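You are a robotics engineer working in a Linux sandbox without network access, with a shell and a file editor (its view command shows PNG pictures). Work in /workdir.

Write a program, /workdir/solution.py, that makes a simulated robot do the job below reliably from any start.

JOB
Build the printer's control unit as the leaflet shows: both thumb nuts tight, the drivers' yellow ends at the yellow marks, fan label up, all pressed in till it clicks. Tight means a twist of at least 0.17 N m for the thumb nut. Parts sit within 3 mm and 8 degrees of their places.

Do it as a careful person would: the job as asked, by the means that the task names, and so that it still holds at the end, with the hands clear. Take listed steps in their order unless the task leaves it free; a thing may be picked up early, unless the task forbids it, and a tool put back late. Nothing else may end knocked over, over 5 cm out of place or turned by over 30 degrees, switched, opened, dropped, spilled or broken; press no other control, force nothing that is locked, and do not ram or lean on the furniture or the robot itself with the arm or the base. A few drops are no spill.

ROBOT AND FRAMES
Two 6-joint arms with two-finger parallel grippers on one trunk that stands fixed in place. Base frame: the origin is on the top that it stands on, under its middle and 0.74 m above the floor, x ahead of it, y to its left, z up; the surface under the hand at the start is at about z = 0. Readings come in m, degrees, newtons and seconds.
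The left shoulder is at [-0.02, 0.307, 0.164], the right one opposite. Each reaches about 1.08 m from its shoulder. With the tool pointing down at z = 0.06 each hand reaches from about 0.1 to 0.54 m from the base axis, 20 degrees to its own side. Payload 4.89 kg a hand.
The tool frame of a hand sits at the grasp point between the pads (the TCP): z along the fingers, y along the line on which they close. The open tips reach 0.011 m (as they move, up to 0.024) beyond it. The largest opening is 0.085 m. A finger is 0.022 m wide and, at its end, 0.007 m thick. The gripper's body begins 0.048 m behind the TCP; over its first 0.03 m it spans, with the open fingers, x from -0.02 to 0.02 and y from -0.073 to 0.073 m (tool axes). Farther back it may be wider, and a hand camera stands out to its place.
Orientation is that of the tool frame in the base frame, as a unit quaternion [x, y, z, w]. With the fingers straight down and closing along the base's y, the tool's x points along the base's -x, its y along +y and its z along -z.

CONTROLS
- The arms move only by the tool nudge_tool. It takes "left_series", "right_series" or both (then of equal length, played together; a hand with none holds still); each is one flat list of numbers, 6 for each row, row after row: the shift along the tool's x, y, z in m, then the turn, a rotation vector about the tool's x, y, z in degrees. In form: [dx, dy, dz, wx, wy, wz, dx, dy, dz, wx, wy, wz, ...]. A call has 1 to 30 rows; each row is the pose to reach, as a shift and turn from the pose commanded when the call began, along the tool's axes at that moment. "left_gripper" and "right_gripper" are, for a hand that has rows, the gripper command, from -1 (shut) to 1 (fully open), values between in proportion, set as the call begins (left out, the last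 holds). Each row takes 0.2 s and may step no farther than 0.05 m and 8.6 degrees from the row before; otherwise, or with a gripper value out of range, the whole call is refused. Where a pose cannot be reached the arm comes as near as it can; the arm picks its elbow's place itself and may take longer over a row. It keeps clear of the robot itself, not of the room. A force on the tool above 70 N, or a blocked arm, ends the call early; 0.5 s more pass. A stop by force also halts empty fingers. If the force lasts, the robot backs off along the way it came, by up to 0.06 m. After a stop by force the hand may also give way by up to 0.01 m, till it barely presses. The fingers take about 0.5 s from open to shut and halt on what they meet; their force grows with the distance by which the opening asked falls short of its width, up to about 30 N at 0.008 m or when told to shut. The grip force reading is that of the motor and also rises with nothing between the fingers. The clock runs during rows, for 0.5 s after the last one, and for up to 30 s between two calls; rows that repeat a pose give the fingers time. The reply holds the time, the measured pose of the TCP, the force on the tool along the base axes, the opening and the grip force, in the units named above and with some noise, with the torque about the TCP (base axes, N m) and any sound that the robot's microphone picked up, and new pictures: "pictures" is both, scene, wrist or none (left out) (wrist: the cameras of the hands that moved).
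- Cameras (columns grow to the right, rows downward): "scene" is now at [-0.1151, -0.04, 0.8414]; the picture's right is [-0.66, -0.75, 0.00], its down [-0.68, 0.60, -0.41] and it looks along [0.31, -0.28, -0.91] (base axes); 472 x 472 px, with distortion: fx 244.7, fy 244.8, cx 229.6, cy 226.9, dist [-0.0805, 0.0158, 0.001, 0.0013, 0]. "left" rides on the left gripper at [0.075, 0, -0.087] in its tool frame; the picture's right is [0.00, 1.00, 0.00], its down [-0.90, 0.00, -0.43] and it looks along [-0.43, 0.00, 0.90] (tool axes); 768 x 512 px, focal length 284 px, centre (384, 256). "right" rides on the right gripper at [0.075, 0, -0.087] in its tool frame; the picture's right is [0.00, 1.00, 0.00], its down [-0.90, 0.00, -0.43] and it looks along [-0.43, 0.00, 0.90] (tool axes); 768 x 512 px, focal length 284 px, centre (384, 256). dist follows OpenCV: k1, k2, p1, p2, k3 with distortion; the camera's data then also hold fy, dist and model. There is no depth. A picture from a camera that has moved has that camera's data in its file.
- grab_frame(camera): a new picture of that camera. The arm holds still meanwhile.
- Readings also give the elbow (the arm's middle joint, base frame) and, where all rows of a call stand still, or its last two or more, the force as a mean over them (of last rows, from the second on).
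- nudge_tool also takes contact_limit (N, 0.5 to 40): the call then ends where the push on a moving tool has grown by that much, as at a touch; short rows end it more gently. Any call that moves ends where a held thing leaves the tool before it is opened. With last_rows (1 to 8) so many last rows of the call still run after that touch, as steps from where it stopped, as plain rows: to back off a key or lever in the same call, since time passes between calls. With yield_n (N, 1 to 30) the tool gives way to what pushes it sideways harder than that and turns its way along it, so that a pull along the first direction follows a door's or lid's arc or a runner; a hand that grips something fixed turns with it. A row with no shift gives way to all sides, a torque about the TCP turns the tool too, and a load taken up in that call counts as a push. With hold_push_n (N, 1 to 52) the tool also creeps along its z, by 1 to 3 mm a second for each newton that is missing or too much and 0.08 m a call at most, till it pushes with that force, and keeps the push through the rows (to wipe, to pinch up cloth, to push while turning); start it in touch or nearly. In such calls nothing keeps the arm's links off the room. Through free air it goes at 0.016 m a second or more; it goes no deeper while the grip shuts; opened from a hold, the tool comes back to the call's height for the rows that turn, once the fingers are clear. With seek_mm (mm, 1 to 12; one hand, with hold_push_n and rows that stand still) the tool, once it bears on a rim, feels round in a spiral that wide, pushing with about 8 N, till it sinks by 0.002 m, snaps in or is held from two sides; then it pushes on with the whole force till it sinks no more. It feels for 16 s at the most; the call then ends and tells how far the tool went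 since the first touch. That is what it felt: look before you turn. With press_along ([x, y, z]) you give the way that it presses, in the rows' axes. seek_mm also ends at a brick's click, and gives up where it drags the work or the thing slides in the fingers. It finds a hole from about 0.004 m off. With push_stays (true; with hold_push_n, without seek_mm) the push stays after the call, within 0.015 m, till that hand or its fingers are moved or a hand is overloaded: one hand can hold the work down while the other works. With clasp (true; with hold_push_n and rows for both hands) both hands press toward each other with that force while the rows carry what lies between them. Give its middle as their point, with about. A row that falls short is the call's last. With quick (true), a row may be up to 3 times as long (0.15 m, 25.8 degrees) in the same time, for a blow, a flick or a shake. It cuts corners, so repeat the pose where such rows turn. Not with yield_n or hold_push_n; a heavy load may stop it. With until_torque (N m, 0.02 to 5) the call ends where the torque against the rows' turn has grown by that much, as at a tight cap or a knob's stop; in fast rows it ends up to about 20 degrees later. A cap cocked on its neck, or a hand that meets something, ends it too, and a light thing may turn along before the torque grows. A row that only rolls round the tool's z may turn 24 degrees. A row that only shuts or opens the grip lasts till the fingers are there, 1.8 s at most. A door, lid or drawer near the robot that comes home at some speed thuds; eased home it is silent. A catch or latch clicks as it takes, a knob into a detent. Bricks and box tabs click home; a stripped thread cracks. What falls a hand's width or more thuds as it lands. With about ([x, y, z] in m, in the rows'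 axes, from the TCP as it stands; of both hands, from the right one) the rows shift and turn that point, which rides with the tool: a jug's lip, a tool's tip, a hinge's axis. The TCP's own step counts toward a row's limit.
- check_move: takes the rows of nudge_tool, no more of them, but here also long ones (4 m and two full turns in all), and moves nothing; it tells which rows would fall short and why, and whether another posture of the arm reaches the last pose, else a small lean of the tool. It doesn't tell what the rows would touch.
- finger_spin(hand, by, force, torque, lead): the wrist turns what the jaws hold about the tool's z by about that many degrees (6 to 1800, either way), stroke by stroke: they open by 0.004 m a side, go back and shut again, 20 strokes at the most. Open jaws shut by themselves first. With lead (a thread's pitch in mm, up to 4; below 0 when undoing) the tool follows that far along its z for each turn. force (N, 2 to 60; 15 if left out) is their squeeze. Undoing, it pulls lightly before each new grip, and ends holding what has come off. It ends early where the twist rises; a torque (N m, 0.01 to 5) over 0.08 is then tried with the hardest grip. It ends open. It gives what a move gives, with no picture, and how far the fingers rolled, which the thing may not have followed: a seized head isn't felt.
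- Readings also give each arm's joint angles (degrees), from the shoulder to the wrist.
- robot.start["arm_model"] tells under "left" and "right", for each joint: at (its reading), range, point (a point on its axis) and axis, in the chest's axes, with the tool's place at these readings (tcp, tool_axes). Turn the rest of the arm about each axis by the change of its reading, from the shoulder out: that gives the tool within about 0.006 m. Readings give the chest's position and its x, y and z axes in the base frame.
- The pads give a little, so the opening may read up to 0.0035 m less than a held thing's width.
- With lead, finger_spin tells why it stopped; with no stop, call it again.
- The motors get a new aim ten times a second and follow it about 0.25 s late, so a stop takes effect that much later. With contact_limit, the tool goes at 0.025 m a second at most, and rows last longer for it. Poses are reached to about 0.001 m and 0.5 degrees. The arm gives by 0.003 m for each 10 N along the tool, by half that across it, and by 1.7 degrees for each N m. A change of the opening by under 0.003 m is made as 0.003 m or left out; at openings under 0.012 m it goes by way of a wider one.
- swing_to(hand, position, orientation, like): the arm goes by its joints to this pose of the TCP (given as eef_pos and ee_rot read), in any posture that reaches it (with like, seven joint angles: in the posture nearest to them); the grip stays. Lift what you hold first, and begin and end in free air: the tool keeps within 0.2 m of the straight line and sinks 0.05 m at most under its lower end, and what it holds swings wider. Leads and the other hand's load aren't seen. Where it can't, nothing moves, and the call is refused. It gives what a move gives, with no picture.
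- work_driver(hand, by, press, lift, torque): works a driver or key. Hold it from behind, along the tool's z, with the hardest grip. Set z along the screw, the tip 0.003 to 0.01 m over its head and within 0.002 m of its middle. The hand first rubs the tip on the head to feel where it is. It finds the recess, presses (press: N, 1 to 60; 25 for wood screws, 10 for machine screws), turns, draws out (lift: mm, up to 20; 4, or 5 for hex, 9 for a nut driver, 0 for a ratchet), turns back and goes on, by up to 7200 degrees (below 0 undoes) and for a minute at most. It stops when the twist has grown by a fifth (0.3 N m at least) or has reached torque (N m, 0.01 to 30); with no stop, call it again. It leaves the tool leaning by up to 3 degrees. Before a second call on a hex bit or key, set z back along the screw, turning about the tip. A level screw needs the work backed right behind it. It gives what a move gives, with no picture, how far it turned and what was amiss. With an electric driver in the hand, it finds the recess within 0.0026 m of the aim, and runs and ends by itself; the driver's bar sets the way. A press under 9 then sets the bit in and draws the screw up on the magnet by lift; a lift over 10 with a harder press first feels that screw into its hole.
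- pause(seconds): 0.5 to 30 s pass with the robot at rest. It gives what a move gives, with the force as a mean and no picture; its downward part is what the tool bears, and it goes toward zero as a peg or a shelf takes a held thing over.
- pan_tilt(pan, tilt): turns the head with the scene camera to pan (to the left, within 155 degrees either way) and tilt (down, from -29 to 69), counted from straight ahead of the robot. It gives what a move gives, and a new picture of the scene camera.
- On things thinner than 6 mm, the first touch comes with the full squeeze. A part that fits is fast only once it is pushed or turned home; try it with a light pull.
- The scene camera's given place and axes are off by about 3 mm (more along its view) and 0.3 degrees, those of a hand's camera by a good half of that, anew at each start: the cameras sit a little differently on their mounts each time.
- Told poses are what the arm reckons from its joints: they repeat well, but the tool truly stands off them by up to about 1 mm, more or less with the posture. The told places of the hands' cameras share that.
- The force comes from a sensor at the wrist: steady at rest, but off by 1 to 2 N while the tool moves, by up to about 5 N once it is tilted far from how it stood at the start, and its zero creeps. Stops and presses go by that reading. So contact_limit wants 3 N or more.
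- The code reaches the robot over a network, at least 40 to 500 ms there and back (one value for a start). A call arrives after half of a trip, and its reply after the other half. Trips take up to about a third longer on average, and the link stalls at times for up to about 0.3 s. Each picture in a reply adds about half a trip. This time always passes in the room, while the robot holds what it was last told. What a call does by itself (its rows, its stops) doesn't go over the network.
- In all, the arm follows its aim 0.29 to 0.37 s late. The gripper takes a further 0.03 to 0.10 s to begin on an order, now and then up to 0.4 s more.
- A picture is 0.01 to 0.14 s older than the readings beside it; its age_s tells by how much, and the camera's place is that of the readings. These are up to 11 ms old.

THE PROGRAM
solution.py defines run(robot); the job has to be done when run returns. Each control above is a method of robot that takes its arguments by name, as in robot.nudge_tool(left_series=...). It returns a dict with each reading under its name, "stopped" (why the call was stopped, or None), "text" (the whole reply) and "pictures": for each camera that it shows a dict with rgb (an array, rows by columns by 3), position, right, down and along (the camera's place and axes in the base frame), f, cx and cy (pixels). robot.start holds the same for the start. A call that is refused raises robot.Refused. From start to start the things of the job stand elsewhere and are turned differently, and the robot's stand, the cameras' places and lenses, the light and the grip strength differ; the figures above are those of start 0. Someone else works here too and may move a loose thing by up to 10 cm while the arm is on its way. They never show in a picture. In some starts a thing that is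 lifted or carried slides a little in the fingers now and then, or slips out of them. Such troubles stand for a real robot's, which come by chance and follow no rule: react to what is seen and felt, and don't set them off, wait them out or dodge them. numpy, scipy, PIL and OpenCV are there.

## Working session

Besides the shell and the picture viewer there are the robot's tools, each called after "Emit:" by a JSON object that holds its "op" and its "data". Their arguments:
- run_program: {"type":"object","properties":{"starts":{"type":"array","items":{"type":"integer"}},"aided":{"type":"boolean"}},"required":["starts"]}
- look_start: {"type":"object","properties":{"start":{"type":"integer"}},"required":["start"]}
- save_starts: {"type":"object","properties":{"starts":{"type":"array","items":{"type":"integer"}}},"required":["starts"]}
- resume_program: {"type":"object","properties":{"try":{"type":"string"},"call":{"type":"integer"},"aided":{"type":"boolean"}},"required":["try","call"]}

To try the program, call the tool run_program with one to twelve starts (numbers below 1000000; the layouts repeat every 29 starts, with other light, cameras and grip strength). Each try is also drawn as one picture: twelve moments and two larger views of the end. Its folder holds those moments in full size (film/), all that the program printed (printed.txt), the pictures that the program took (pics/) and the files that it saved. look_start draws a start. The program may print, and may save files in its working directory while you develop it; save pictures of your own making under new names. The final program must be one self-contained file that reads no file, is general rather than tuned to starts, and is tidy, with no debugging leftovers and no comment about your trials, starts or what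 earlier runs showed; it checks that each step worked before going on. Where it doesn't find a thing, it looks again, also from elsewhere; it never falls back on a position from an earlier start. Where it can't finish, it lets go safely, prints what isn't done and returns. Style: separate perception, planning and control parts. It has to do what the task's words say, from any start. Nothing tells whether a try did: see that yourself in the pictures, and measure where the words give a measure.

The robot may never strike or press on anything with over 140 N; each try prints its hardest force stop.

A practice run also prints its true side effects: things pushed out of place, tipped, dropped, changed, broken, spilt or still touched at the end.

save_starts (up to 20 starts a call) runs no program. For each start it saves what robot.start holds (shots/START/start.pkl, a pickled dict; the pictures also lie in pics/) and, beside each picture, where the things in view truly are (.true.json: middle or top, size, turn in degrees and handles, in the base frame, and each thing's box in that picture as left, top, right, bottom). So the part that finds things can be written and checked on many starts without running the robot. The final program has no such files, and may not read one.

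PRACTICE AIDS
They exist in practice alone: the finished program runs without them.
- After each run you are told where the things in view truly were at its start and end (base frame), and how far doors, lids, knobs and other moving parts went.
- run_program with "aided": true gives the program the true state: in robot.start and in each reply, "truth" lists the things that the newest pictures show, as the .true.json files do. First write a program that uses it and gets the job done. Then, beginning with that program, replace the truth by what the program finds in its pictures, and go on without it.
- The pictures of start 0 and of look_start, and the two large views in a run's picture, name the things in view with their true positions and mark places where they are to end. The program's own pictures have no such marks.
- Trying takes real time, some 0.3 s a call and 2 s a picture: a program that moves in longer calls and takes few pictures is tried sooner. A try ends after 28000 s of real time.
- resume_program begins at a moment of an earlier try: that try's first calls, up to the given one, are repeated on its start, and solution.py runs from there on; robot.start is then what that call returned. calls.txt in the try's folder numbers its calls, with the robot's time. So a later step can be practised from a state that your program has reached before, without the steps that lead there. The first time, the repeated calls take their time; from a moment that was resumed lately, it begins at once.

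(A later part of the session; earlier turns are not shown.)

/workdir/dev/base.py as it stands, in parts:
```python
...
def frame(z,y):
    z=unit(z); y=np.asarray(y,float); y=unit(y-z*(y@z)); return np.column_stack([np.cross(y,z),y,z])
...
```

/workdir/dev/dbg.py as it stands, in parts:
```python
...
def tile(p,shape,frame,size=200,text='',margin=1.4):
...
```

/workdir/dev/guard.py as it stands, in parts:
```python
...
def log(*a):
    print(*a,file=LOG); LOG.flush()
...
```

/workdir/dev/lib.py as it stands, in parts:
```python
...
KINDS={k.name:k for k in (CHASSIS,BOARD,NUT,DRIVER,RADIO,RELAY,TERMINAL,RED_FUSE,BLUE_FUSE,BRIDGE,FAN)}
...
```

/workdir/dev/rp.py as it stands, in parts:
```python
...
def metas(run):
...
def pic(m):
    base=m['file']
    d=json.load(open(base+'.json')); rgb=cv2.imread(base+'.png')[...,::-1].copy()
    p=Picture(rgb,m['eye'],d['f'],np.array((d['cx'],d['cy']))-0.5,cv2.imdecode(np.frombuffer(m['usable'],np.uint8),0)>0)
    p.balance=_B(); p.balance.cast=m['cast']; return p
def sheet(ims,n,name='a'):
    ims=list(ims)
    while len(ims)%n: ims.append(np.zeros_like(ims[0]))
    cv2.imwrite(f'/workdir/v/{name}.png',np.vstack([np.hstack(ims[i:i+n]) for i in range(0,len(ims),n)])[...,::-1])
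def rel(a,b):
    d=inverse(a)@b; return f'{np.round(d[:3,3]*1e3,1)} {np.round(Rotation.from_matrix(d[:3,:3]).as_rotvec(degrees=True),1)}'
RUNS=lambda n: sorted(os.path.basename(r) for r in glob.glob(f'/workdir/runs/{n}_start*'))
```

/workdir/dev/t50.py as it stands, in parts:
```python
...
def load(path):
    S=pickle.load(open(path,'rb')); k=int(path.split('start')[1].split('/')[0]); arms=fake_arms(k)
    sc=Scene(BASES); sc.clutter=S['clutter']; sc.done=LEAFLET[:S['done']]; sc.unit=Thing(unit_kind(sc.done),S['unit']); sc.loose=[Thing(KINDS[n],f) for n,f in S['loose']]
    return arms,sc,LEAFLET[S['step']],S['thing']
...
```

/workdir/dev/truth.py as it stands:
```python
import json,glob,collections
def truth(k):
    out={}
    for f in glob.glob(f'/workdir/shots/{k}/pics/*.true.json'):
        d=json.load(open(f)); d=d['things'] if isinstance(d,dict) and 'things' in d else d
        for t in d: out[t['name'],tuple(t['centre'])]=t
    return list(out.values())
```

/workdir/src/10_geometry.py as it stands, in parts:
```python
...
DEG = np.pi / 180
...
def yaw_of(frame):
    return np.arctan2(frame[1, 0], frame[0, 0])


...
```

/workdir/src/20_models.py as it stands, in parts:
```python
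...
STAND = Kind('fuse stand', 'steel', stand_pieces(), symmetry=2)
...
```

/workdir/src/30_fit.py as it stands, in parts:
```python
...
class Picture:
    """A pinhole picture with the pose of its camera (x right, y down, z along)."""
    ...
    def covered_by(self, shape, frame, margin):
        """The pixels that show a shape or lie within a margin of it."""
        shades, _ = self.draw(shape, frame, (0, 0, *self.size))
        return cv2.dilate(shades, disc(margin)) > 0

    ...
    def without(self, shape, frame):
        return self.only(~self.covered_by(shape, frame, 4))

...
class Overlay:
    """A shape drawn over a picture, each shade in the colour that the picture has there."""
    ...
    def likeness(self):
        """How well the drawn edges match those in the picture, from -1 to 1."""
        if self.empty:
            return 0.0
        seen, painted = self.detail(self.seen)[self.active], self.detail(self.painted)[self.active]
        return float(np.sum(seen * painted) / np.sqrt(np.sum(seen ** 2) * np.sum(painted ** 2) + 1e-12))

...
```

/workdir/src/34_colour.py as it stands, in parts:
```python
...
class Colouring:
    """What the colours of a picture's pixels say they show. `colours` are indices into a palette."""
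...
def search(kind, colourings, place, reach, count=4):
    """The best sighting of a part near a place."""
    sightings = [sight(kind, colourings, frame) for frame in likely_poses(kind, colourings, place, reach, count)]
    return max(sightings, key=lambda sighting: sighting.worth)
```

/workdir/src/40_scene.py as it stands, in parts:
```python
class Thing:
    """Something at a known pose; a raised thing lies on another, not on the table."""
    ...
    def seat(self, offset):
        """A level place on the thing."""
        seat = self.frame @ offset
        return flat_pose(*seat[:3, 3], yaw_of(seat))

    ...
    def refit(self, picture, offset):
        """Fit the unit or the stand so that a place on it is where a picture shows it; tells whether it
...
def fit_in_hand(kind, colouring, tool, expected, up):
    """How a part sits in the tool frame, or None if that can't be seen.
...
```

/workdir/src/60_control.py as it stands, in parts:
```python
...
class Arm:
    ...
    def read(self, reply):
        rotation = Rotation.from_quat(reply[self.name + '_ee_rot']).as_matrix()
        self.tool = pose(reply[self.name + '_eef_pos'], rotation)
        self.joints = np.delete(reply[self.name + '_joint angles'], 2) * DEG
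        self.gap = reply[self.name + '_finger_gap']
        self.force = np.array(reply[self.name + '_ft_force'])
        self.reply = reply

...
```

```bash
cd /workdir; cat dev/tiles.py; cat dev/lg.sh; cat src/34_colour.py | sed -n 95,176p; python - <<'E'
import json,glob
for s in (0,1,2,3,4,5):
    for f in glob.glob(f'/workdir/shots/{s}/pics/*.true.json'):
        d=json.load(open(f))
        T=d if isinstance(d,list) else d.get('things',d)
        for t in T:
            if 'stand' in t['name'] or 'hold' in t['name']: print(s,f[-22:],t)
E
```

```text
import sys,cv2,glob,numpy as np
# tiles.py run lo hi [pattern] [size] [cols]
r,lo,hi=sys.argv[1],int(sys.argv[2]),int(sys.argv[3]); pat=sys.argv[4] if len(sys.argv)>4 else ''; size=int(sys.argv[5]) if len(sys.argv)>5 else 200; n=int(sys.argv[6]) if len(sys.argv)>6 else 6
fs=[f for f in sorted(glob.glob(f'/workdir/runs/{r}/T*.jpg')) if lo<=int(f.split('/')[-1][1:5])<=hi and any(p in f.split('/')[-1] for p in pat.split(','))]
ims=[cv2.resize(cv2.imread(f),(size,size),interpolation=cv2.INTER_AREA) for f in fs]
while len(ims)%n: ims.append(np.zeros_like(ims[0]))
cv2.imwrite('/workdir/v/a.png',np.vstack([np.hstack(ims[i:i+n]) for i in range(0,len(ims),n)]))
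#!/bin/bash
grep -v '^  File\|^    \|^Traceback\|^<run_path\|^$\|\] unit True\|\] rose [a-z]* joints allow[^|]*$' /workdir/runs/$1/log.txt | sed 's/stopped in row \([0-9]*\) ([a-z]* hand): the force on the tool changed.*/TOUCH/; s/[a-z]* joints allow a turn about the tool.s z of: \[[^]]*\] *|* *//; s/  */ /g; s/\[ /[/g; s/ \]/]/g' | cut -c1-${2:-200}
        """The evidence for a shape with bare table round it, in square metres, at each shift."""
        picture, centre = self.picture, apply(frame, shape.centre)
        window = picture.window(shape, frame, 5)
        if min(window[2] - window[0], window[3] - window[1]) < 8:
            return np.zeros(len(shifts))
        shades, _ = picture.draw(shape, frame, window)
        near = cv2.dilate(shades, disc(4)) > 0
        stride = int(np.sqrt(near.sum() / 450)) + 1
        rows, columns = np.nonzero(near[::stride, ::stride])
        shades = shades[rows * stride, columns * stride]
        moves = np.round(picture.project(centre + shifts) - picture.project(centre)).astype(int)
        columns = np.clip(columns[:, None] * stride + window[0] + moves[:, 0], 0, picture.size[0] - 1)
        rows = np.clip(rows[:, None] * stride + window[1] + moves[:, 1], 0, picture.size[1] - 1)
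        colours, materials = self.colours.take(rows * picture.size[0] + columns), shape.materials[shades]
        total = sum(self.evidence(material).take(colours[materials == material]).sum(0)
                    for material in set(shape.materials))
        return total * (stride * apply(inverse(picture.eye), centre)[2] / picture.focal) ** 2

    def match(self, shape, frame):
        """How well a shape's colours agree with the picture, and how much of the table round it
        is bare; both up to 1."""
        picture = self.picture
        rim = int(9 * MM * picture.focal / distance(picture.eye, frame)) + 3
        left, top, right, bottom = window = picture.window(shape, frame, rim)
        if min(right - left, bottom - top) < 8:
            return 0.0, 0.0
        cut = np.s_[top:bottom, left:right]
        shades, usable, colours = picture.draw(shape, frame, window)[0], picture.usable[cut], self.colours[cut]
        values = [self.evidence(material)[colours[(shape.materials == material)[shades] & usable]]
                  for material in set(shape.materials) & set(MATERIAL_COLOURS)]
        weight = sum(np.sqrt(len(value)) for value in values)
        agreement = sum(value.sum() / np.sqrt(max(len(value), 1)) for value in values) / (2 * weight + 10)
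        around = (cv2.dilate(shades, disc(rim)) > 0) & (cv2.dilate(shades, disc(2)) == 0) & usable
        shown = min(1.3 * np.sum(usable & (shades > 0)) / (np.sum(shades > 0) + 1), 1)
        return shown * agreement, shown * np.sum(self.table[colours[around]] > ANY_COLOUR) / (around.sum() + 1)


class Sighting(namedtuple('Sighting', 'kind frame likeness agreement bareness')):
    @property
    def worth(self):
        unusual = self.frame[2, 2] < (0.9 if self.kind.is_squat else -0.5)
        return self.likeness + self.agreement + self.bareness - 0.2 * unusual

    @property
    def is_convincing(self):
        has_look_alikes = self.kind in (RADIO, RELAY, *FUSES)
        return (self.likeness > (0.4 if self.kind.is_large else 0.5) and self.worth > 1.6
                and self.likeness + self.agreement > (0.98 if has_look_alikes else 0.7))


def likely_poses(kind, colourings, place, reach, count):
    """The resting poses near a place (x, y, z) for which the colours speak most."""
    steps = np.linspace(-reach, reach, 2 * int(min(reach / (1.7 * MM), 8)) + 1)
    shifts = np.array([(x, y, 0) for x in steps for y in steps])
    found = []
    for rest in kind.rests:
        period = 2 * np.pi / (len(kind.twins) if rest[2, 2] > 0.99 else 1)
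        options = []
        for yaw in np.arange(0, period - 1e-6, (10 if kind.is_large else 20) * DEG):
            frame = flat_pose(*place, yaw) @ rest
            frame[:2, 3] += place[:2] - apply(frame, kind.shape.centre)[:2]
            scores = sum(colouring.scores(kind.shape, frame, shifts) for colouring in colourings)
            options.append((scores.max(), shifted(frame, shifts[np.argmax(scores)])))
        found += [option for i, option in enumerate(options)
                  if option[0] >= max(options[i - 1][0], options[(i + 1) % len(options)][0])]
    found.sort(key=lambda option: (not (kind.is_squat and option[1][2, 2] > 0.99), -option[0]))
    return [frame for _, frame in found[:count]]


def sight(kind, colourings, guess):
    """Fit a part from a guess, and judge the result by its edges and its colours."""
    pictures = [colouring.picture for colouring in colourings]
    size = max(kind.shape.radius * p.focal / distance(p.eye, guess) for p in pictures)
    twists = ON_SUPPORT if kind.is_large else ON_TABLE
    frame, likeness = fit_pose(kind.marks, pictures, guess, twists, [f for f in (4, 2) if size > 11 * f] + [1])
    return Sighting(kind, frame, likeness, *np.mean([c.match(kind.shape, frame) for c in colourings], 0))


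def search(kind, colourings, place, reach, count=4):
    """The best sighting of a part near a place."""
    sightings = [sight(kind, colourings, frame) for frame in likely_poses(kind, colourings, place, reach, count)]
    return max(sightings, key=lambda sighting: sighting.worth)
1 cs/000_scene.true.json {'name': 'fuse stand', 'centre': [0.353, 0.131, 0.006], 'size': [0.072, 0.04, 0.012], 'yaw': -90.0, 'tilt': 0, 'foot_top_z': [0.0, 0.012], 'box': [166, 234, 187, 247]}
1 cs/000_right.true.json {'name': 'fuse stand', 'centre': [0.353, 0.131, 0.006], 'size': [0.072, 0.04, 0.012], 'yaw': -90.0, 'tilt': 0, 'foot_top_z': [0.0, 0.012]}
1 ics/000_left.true.json {'name': 'fuse stand', 'centre': [0.353, 0.131, 0.006], 'size': [0.072, 0.04, 0.012], 'yaw': -90.0, 'tilt': 0, 'foot_top_z': [0.0, 0.012], 'box': [387, 0, 450, 22]}
3 cs/000_scene.true.json {'name': 'fuse stand', 'centre': [0.403, 0.081, 0.006], 'size': [0.072, 0.04, 0.012], 'yaw': -90.0, 'tilt': 0, 'foot_top_z': [0.0, 0.012], 'box': [188, 215, 205, 224]}
3 cs/000_right.true.json {'name': 'fuse stand', 'centre': [0.403, 0.081, 0.006], 'size': [0.072, 0.04, 0.012], 'yaw': -90.0, 'tilt': 0, 'foot_top_z': [0.0, 0.012]}
3 ics/000_left.true.json {'name': 'fuse stand', 'centre': [0.403, 0.081, 0.006], 'size': [0.072, 0.04, 0.012], 'yaw': -90.0, 'tilt': 0, 'foot_top_z': [0.0, 0.012], 'box': [451, 17, 521, 62]}
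5 cs/000_scene.true.json {'name': 'fuse stand', 'centre': [0.353, 0.131, 0.006], 'size': [0.072, 0.04, 0.012], 'yaw': -90.0, 'tilt': 0, 'foot_top_z': [0.0, 0.012], 'box': [182, 215, 199, 224]}
5 cs/000_right.true.json {'name': 'fuse stand', 'centre': [0.353, 0.131, 0.006], 'size': [0.072, 0.04, 0.012], 'yaw': -90.0, 'tilt': 0, 'foot_top_z': [0.0, 0.012]}
5 ics/000_left.true.json {'name': 'fuse stand', 'centre': [0.353, 0.131, 0.006], 'size': [0.072, 0.04, 0.012], 'yaw': -90.0, 'tilt': 0, 'foot_top_z': [0.0, 0.012], 'box': [518, 49, 599, 95]}
```

```bash
cd /workdir; cat dev/t93.py; cat dev/t83.py; python dev/tiles.py 019_start150 441 540 hand,unit,see 260 6
```

```text
# in-hand fits vs truth
exec(open('/workdir/dev/rp.py').read())
ims=[]; E=[]; K={}; cv2.setNumThreads(1)
for r in sum((RUNS(x) for x in sys.argv[1].split(',')),[]):
    last=None
    for m in metas(r):
        if m['tag']=='hand' and (len(sys.argv)<3 or m['kind'] in sys.argv[2].split(',')):
            k=KINDS[m['kind']]; p=pic(m); e=m['expected']
            if last is not None and last['kind']==m['kind'] and np.allclose(last['up'],m['up']): e=last['e']
            m['e']=e; last=m
            gap=[x for x in metas.cache[r] if x['tag']=='pic' and x['n']==m['n']][0]['gap'] if hasattr(metas,'cache') else None
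            f=FIT(k,p,m,e) if 'FIT' in globals() else fit_in_hand(k,Colouring(p),m['tool'],e,m['up']); g=e if f is None else f
            l=Overlay(p,k.marks,m['tool']@g).likeness(); c=apply(m['tool']@g,k.shape.centre)
            T=sorted(m['truth'],key=lambda t:np.linalg.norm(np.array(t['centre'])-c))[0]
            err=(c-np.array(T['centre']))@m['tool'][:3,:3]*1e3; tilt=np.arccos(np.clip((m['tool']@g)[2,2],-1,1))/DEG-T.get('tilt',0)
            E.append((*err,tilt,l)); ag=Colouring(p).match(k.shape,m['tool']@g)[0]; K.setdefault(k.name,[]).append((l,ag))
            if f is None or np.abs(err).max()>1.8 or abs(tilt)>3 or distance(f,e)>2.5*MM or angle_between(f,e)>0.002:
                print(r[-3:],m['n'],m['kind'],'NONE' if f is None else '',round(l,2),round(ag,2),rel(np.eye(4),pose(g[:3,3]-e[:3,3],g[:3,:3]@e[:3,:3].T)),'ERR',np.round(err,1),round(tilt,1))
                ims.append(tile(p,k.shape,m['tool']@g,190,f"{r[-3:]} {m['n']} {l:.2f}"))
E=np.array(E); print(len(E),np.median(E,0).round(2),np.median(np.abs(E),0).round(2))
for k,v in K.items(): print(k,len(v),np.percentile(v,(5,50),axis=0).T.round(2).tolist())
if ims: sheet(ims[:40],8,os.environ.get('OUT','a'))
exec(open('/workdir/dev/rp.py').read())
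cv2.setNumThreads(1)
UK={}; LAST=[]
_f=fit_pose
def fit_pose(shape,pics,g,*a):
    f,l=_f(shape,pics,g,*a); LAST.append((l,f[2,3])); return f,l
for r in RUNS('015')[int(sys.argv[1])::2]:
    M=metas(r); H={m['n'] for m in M if m['tag']=='hand'}; th=None; out=[]
    for m in [m for m in M if m['tag']=='refit' and m['kind']=='chassis'][:22]:
        d=m['done']; k=UK.setdefault(d,unit_kind(LEAFLET[:d])); s=LEAFLET[d]; p=pic(m); t=time.time(); LAST.clear()
        if m['n'] not in H or th is None: th=Thing(k,m['before'])
        th.kind=k; b=th.seat(s.seat); px=np.sum(p.covered_by(k.marks,th.frame,0)&p.usable)
        ok=th.refit(p,s.seat if m['n'] in H else BOARD_ON_CHASSIS); a=th.seat(s.seat); dd=inverse(b)@a
        out.append(f"{m['n']}{'' if m['n'] in H else 'S'}/{d}:{'' if ok else 'FAIL'}"+(f'px{px}' if d==0 else '')+''.join(f' {l:.2f}z{z*1e3:.0f}' for l,z in LAST[1::3])+f" {dd[0,3]*1e3:.1f},{dd[1,3]*1e3:.1f},{yaw_of(dd)/DEG:.1f}"+(f' [{time.time()-t:.0f}s]' if time.time()-t>2.5 else ''))
    print(r,' | '.join(out),flush=True)
```

View /workdir/v/a.png

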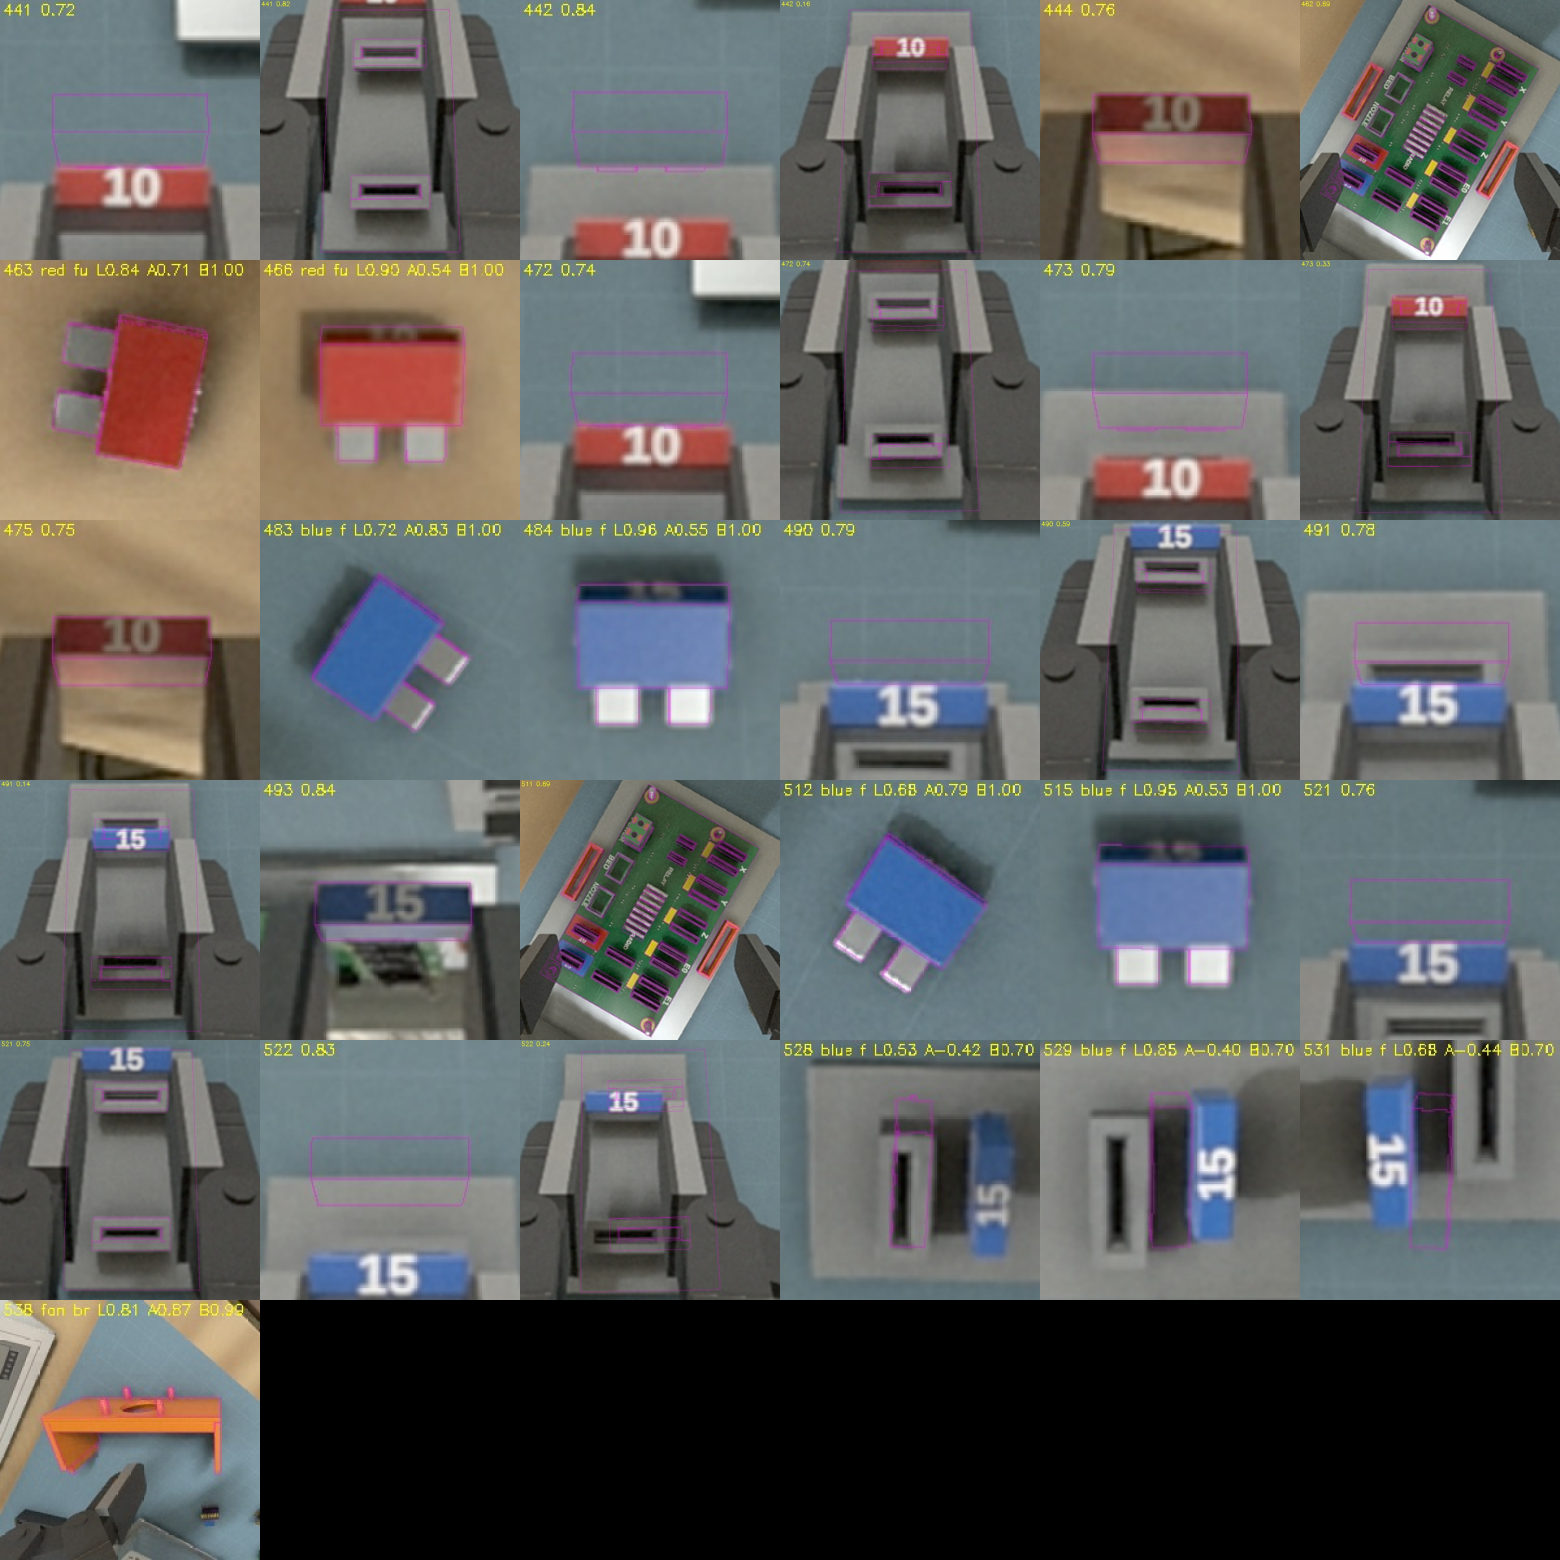

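```bash
cd /workdir; cat dev/lib.py | head -20; time python dev/t93.py 019 "red fuse,blue fuse"
```

```text
import sys,json,glob,time,pickle,os
sys.path.insert(0,'/workdir/dev')
import vw
from truth import truth
for _f in sorted(glob.glob('/workdir/src/*.py')): exec(compile(open(_f).read(),_f,'exec'))
np.set_printoptions(precision=3,suppress=True,linewidth=170)
def start(k): return pickle.load(open(f'/workdir/shots/{k}/start.pkl','rb'))
def unpack(t): return Picture(t[0],t[1],t[2],t[3],t[4])
def data(path):
    D=[(tag,h,unpack(p),S,e) for tag,h,p,S,e in pickle.load(open(path,'rb'))]; B={'left':WhiteBalance(),'right':WhiteBalance()}
    for d in D: d[2].usable=d[2].usable&~d[2].behind(d[3]); d[2].balance=B[d[1]]; B[d[1]].learn(d[2])
    return D
def u8(x): return (np.clip(x,0,1)*255).astype(np.uint8)
CHASSIS=unit_kind([])
KINDS={k.name:k for k in (CHASSIS,BOARD,NUT,DRIVER,RADIO,RELAY,TERMINAL,RED_FUSE,BLUE_FUSE,BRIDGE,FAN)}
def tile(p,shape,frame,size=150,text='',margin=1.25,edges=True):
    l,t,r,b=p.window(shape,frame,2,clip=False); h=int(max(r-l,b-t)*margin/2)+2; cu,cv=(l+r)//2,(t+b)//2
    w=(cu-h,cv-h,cu+h,cv+h); f=max(1,int(np.ceil(size/(2*h))))
    M=np.array([[f,0,-w[0]*f+(f-1)/2],[0,f,-w[1]*f+(f-1)/2]],float)
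    im=cv2.warpAffine(u8((p.rgb/255.)**0.8),M,(2*h*f,2*h*f),flags=cv2.INTER_CUBIC)
150 490 blue fuse NONE 0.31 0.09 [0. 0. 0.] [0. 0. 0.] ERR [-0.4 -0.4  1. ] 0.2
152 608 blue fuse NONE 0.28 0.04 [0. 0. 0.] [0. 0. 0.] ERR [ 0.5  0.1 -0.5] -0.6
66 [-0.12  0.17  0.21  0.1   0.81] [0.35 0.3  0.37 0.23 0.81]
red fuse 33 [[0.59, 0.83], [-0.42, 0.01]]
blue fuse 33 [[0.42, 0.79], [-0.11, 0.05]]
real	0m17.667s
user	0m16.770s
sys	0m0.648s
```

```bash
cd /workdir; cat > dev/t112.py <<'E'
exec(open('/workdir/dev/rp.py').read())
cv2.setNumThreads(1); ims=[]; E=[]
for r in RUNS('019'):
    M=metas(r); P={m['n']:m for m in M if m['tag']=='pic'}; H={m['n']:m for m in M if m['tag']=='hand'}; last=None; th=None; out=[]
    for m in M:
        if m['tag']=='hand':
            e=m['expected']
            if last is not None and last['kind']==m['kind'] and np.allclose(last['up'],m['up']): e=last['e']; m['first']=False
            else: m['first']=True
            m['e']=e; last=m
        if m['tag']=='refit' and m['kind']=='fuse stand':
            h=H[m['n']]; k=KINDS[h['kind']]; p=pic(P[m['n']]); f=fit_in_hand(k,Colouring(p),h['tool'],h['e'],h['up']); f=h['e'] if f is None else f
            p=p.without(k.shape,h['tool']@f)
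            if h['first'] or th is None: th=Thing(STAND,m['before'])
            b=th.seat(m['offset']); ok=th.refit(p,m['offset']); a=th.seat(m['offset']); l=Overlay(p,STAND.marks,th.frame).likeness()
            T=[t for t in m['truth'] if t['name']=='fuse stand']
            err=(th.frame[:2,3]-T[0]['centre'][:2])*1e3 if T else None
            print(r[-3:],m['n'],'far ' if h['first'] else 'near',ok,round(l,2),rel(b,a),'err',err,round(yaw_of(th.frame)/DEG,1),'px',np.sum(p.covered_by(STAND.marks,th.frame,0)&p.usable))
            q=Picture(np.where(p.usable[...,None],p.rgb,p.rgb//2),p.eye,p.focal,p.centre,p.usable)
            if not h['first']: ims.append(tile(q,STAND.shape,th.frame,260,f"{r[-3:]} {m['n']} {l:.2f}",1.0))
sheet(ims[:24],6)
E
python dev/t112.py
```

```text
145 491 far  True 0.81 [ 0.8 -1.5  4.1] [0. 0. 0.] err [0.413 0.377] 90.1 px 4189
145 492 near True 0.44 [3.  1.7 0. ] [ 0.   0.  -2.7] err [-0.386  3.335] 87.4 px 4686
145 522 far  True 0.87 [-0.2 -1.2  2.2] [ 0.  0. -0.] err [ 0.286 -0.759] 90.2 px 3836
145 523 near True 0.32 [-0.3 -2.4  0. ] [0.  0.  3.7] err [ 1.4  -1.12] 93.8 px 4909
145 575 far  True 0.85 [-0.8 -0.   2.4] [0. 0. 0.] err [-0.891 -0.968] 90.2 px 3932
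145 576 near True 0.35 [-1.7 -1.5  0. ] [0.  0.  1.6] err [ 0.06  -2.687] 91.7 px 5203
145 615 near False 0.18 [0. 0. 0.] [0. 0. 0.] err [-1.94  -7.687] 91.7 px 6720
146 423 far  True 0.81 [0.3 0.3 1.2] [ 0.   0.  -0.5] err [ 0.454 -0.083] 89.6 px 3886
146 424 near True 0.58 [-0.3 -0.4  0. ] [0.  0.  0.9] err [0.334 0.259] 90.5 px 5085
146 452 far  True 0.83 [0.6 0.4 1.3] [0.  0.  0.3] err [ 0.056 -0.386] 90.0 px 3814
146 453 near True 0.47 [-0.8  0.7  0. ] [ 0.   0.  -0.2] err [0.661 0.372] 89.8 px 5038
146 481 far  True 0.81 [0.5 0.5 0. ] [ 0.   0.  -0.1] err [-0.417  0.139] 90.0 px 3905
146 482 near True 0.38 [-0.9 -2.2  0. ] [0.  0.  2.9] err [ 0.765 -0.767] 92.9 px 4978
146 510 far  True 0.77 [1.  0.6 0.4] [ 0.   0.  -0.8] err [-0.105  0.76 ] 89.7 px 4367
146 511 near True 0.7 [-0.1  0.2 -0. ] [0.  0.  0.6] err [-0.545  0.614] 90.3 px 4454
146 545 near True 0.42 [ 0.9 -1.2 -0. ] [0.  0.  1.3] err [-3.824  2.506] 91.6 px 5764
148 269 far  True 0.59 [ 3.2  1.  -1.8] [0.  0.  0.7] err [ 1.082 -2.333] 90.4 px 3514
148 270 near True 0.58 [-1.6 -1.3  0. ] [ 0.   0.  -1.4] err [ 0.243 -0.771] 89.0 px 5357
148 304 near True 0.49 [1.  1.7 0. ] [0.  0.  0.7] err [ 0.719 -2.82 ] 89.7 px 6742
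148 358 far  True 0.67 [-0.4  2.8  0. ] [0.  0.  1.7] err [ 0.743 -1.295] 92.1 px 4145
148 359 near True 0.63 [-0.1 -0.  -0. ] [0.  0.  0.2] err [ 0.681 -1.152] 92.2 px 6293
150 441 far  True 0.82 [-1.   1.2 -0.1] [ 0.   0.  -0.1] err None 89.8 px 4285
150 442 near True 0.3 [-1.4 -1.2  0. ] [0.  0.  2.1] err None 91.9 px 4639
150 472 far  True 0.74 [0.3 2.8 3.4] [0.  0.  0.1] err None 90.0 px 4285
150 473 near True 0.51 [ 0.4  1.3 -0. ] [ 0.   0.  -1.7] err None 88.3 px 4605
150 490 far  True 0.71 [ 0.2 -0.6  0. ] [ 0.   0.  -0.9] err None 89.4 px 3755
150 491 near True 0.56 [0.3 1.5 0. ] [ 0.   0.  -1.2] err None 88.2 px 4826
150 521 far  True 0.88 [-0.8  1.2 -0.6] [0. 0. 0.] err None 89.9 px 3646
150 522 near True 0.36 [-0.7 -2.  -0. ] [0.  0.  2.9] err None 92.8 px 4884
151 372 far  True 0.82 [1.6 0.  1.1] [0.  0.  0.3] err [0.289 0.216] 90.3 px 3761
151 373 near True 0.33 [-1.3 -2.4 -0. ] [0.  0.  3.3] err [ 1.58  -1.161] 93.6 px 4760
151 402 far  True 0.74 [2.3 0.2 1.4] [0.  0.  0.2] err [0.212 0.402] 90.2 px 4118
151 403 near True 0.2 [-1.9 -2.6  0. ] [0.  0.  2.3] err [ 1.968 -1.467] 92.5 px 4551
151 430 far  True 0.18 [ 1.2 -0.2  0. ] [ 0.   0.  -0.3] err [-0.867  7.036] 90.5 px 3275
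151 458 far  True 0.65 [1.5 0.3 0.8] [ 0.   0.  -0.2] err [-0.176  0.591] 90.2 px 3705
151 459 near True 0.17 [-1.8  0.1  0. ] [0. 0. 1.] err [-0.625 -1.263] 91.3 px 4839
152 478 far  True 0.85 [-0.4 -0.1  0.6] [ 0.  0. -0.] err None 90.1 px 3625
152 479 near True 0.31 [-0.5 -0.4  0. ] [0.  0.  1.6] err None 91.7 px 4944
152 509 far  True 0.84 [-0.1  1.3  1.1] [ 0.   0.  -0.5] err None 90.0 px 4089
152 510 near True 0.69 [-0.1 -0.4 -0. ] [0.  0.  0.2] err None 90.2 px 4566
152 540 far  True 0.63 [ 0.7  0.4 -0. ] [ 0.   0.  -0.1] err None 90.0 px 3737
152 541 near True 0.21 [-1.6  1.6 -0. ] [ 0.   0.  -0.1] err None 89.9 px 4851
152 573 far  True 0.79 [ 1.   0.  -0.8] [0.  0.  0.1] err None 90.1 px 3336
152 574 near True 0.64 [ 0.2 -0.1  0. ] [ 0.   0.  -0.2] err None 90.0 px 5077
152 608 near True 0.56 [-1.  -3.8 -0. ] [ 0.   0.  -2.2] err None 87.7 px 6639
```

View /workdir/v/a.png

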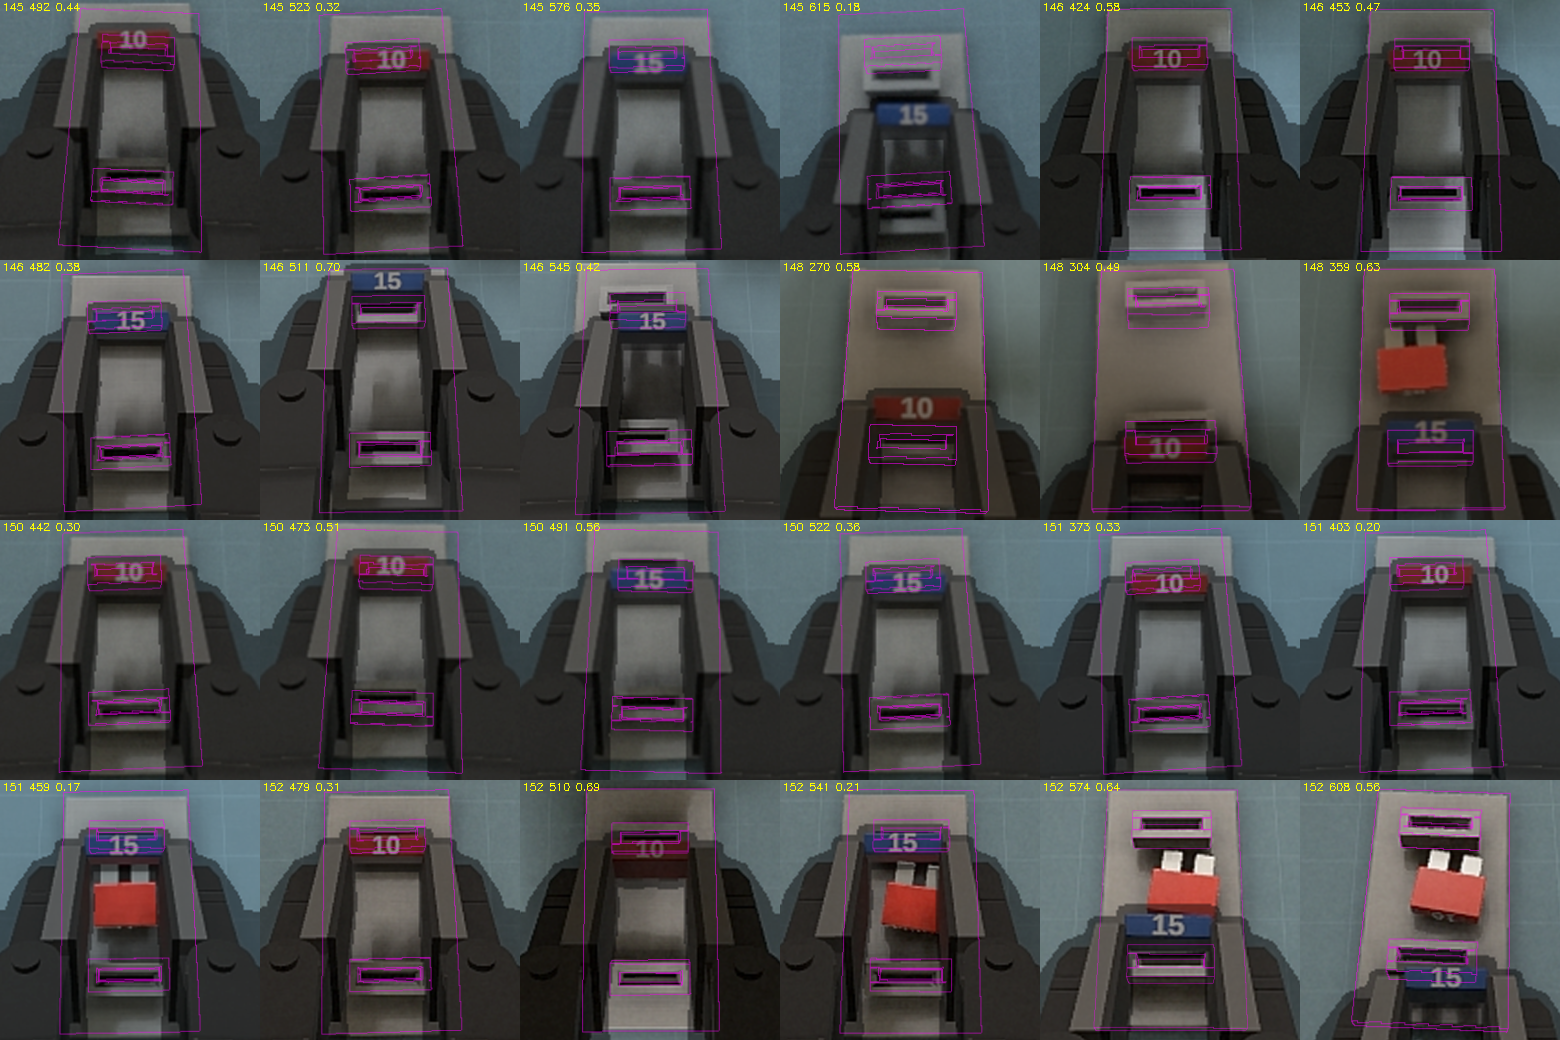

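```bash
cd /workdir; python - <<'E'
import glob,re,numpy as np
far=[];near=[]
for f in sorted(glob.glob('runs/0[12][890]*/log.txt')+glob.glob('runs/020*/log.txt')):
    L=open(f).read().split('\n'); k=0; kind=''
    for i,l in enumerate(L):
        if 'picked' in l: k=0
        if '=====' in l: kind=l.split('=====')[1].split('wall')[0].strip()
        m=re.search(r'refit chassis (\w+) ([\d.-]+) \[([^\]]*)\] \[([^\]]*)\]',l)
        if m and 'inhand' in L[i-1]:
            v=np.array(m[3].split(),float); w=float(m[4].split()[2])
            (near if k else far).append((kind,float(m[2]),np.hypot(*v[:2]),abs(w))); k+=1
for name,D in (('far',far),('near',near)):
    for kind in sorted({d[0] for d in D}):
        a=np.array([d[1:] for d in D if d[0]==kind]); print(name,kind,len(a),'L',np.percentile(a[:,0],(0,10,50)).round(2),'shift',np.percentile(a[:,1],(50,90,100)).round(1),'yaw',np.percentile(a[:,2],(50,100)).round(1))
print([(d[0],d[1],round(d[2],1),d[3]) for d in near if d[1]<0.55])
E
```

```text
far board 16 L [0.   0.   0.69] shift [0. 0. 0.] yaw [0. 0.]
far driver 30 L [0.51 0.53 0.61] shift [0.9 2.2 2.9] yaw [0.1 0.4]
far fan 6 L [0.6  0.6  0.64] shift [0.6 1.2 1.5] yaw [0.  0.4]
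far fan bridge 6 L [0.67 0.68 0.72] shift [0.9 1.4 1.7] yaw [0.1 0.4]
far radio 16 L [0.47 0.5  0.57] shift [1.1 1.7 2.8] yaw [0.1 0.3]
far relay 10 L [0.52 0.53 0.58] shift [0.9 1.7 2.6] yaw [0.2 0.6]
far terminal block 6 L [0.57 0.6  0.66] shift [0.6 1.  1.1] yaw [0.  0.3]
near board 16 L [0.73 0.74 0.81] shift [0.9 1.6 2.5] yaw [0.2 0.5]
near driver 31 L [0.47 0.5  0.57] shift [0.2 0.4 1.6] yaw [0.  0.1]
near fan 6 L [0.57 0.59 0.64] shift [0.2 0.4 0.4] yaw [0.  0.1]
near fan bridge 6 L [0.61 0.61 0.62] shift [0.3 0.4 0.4] yaw [0.  0.1]
near radio 29 L [0.41 0.45 0.54] shift [0.4 1.2 1.6] yaw [0.1 0.3]
near relay 20 L [0.36 0.39 0.46] shift [0.4 0.8 1.2] yaw [0.1 0.6]
near terminal block 6 L [0.47 0.55 0.65] shift [0.4 0.5 0.5] yaw [0.  0.1]
[('driver', 0.54, np.float64(0.0), 0.0), ('driver', 0.53, np.float64(0.4), 0.0), ('radio', 0.51, np.float64(0.4), 0.1), ('radio', 0.51, np.float64(1.2), 0.1), ('radio', 0.51, np.float64(0.2), 0.1), ('driver', 0.5, np.float64(0.4), 0.0), ('radio', 0.53, np.float64(0.1), 0.1), ('radio', 0.53, np.float64(0.5), 0.1), ('driver', 0.49, np.float64(0.1), 0.0), ('driver', 0.47, np.float64(0.1), 0.1), ('driver', 0.54, np.float64(0.1), 0.0), ('driver', 0.51, np.float64(0.1), 0.0), ('driver', 0.53, np.float64(0.2), 0.0), ('driver', 0.47, np.float64(0.2), 0.0), ('radio', 0.52, np.float64(0.4), 0.0), ('radio', 0.54, np.float64(0.8), 0.1), ('radio', 0.53, np.float64(0.8), 0.0), ('relay', 0.5, np.float64(0.8), 0.2), ('relay', 0.44, np.float64(0.4), 0.0), ('terminal block', 0.47, np.float64(0.3), 0.1), ('radio', 0.44, np.float64(0.1), 0.1), ('radio', 0.54, np.float64(0.8), 0.1), ('radio', 0.45, np.float64(0.6), 0.1), ('relay', 0.47, np.float64(0.4), 0.0), ('relay', 0.47, np.float64(0.4), 0.0), ('relay', 0.46, np.float64(0.5), 0.0), ('relay', 0.51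, np.float64(0.4), 0.1), ('radio', 0.53, np.float64(0.2), 0.2), ('relay', 0.47, np.float64(0.4), 0.2), ('relay', 0.43, np.float64(1.2), 0.2), ('relay', 0.36, np.float64(0.8), 0.2), ('relay', 0.53, np.float64(0.6), 0.3), ('relay', 0.39, np.float64(0.7), 0.0), ('relay', 0.46, np.float64(0.4), 0.0), ('relay', 0.45, np.float64(0.6), 0.3), ('radio', 0.45, np.float64(0.3), 0.0), ('radio', 0.43, np.float64(1.6), 0.1), ('radio', 0.45, np.float64(0.2), 0.1), ('radio', 0.41, np.float64(0.1), 0.2), ('relay', 0.42, np.float64(0.3), 0.2), ('relay', 0.39, np.float64(0.8), 0.0), ('relay', 0.42, np.float64(0.6), 0.6), ('relay', 0.48, np.float64(0.1), 0.1)]
```

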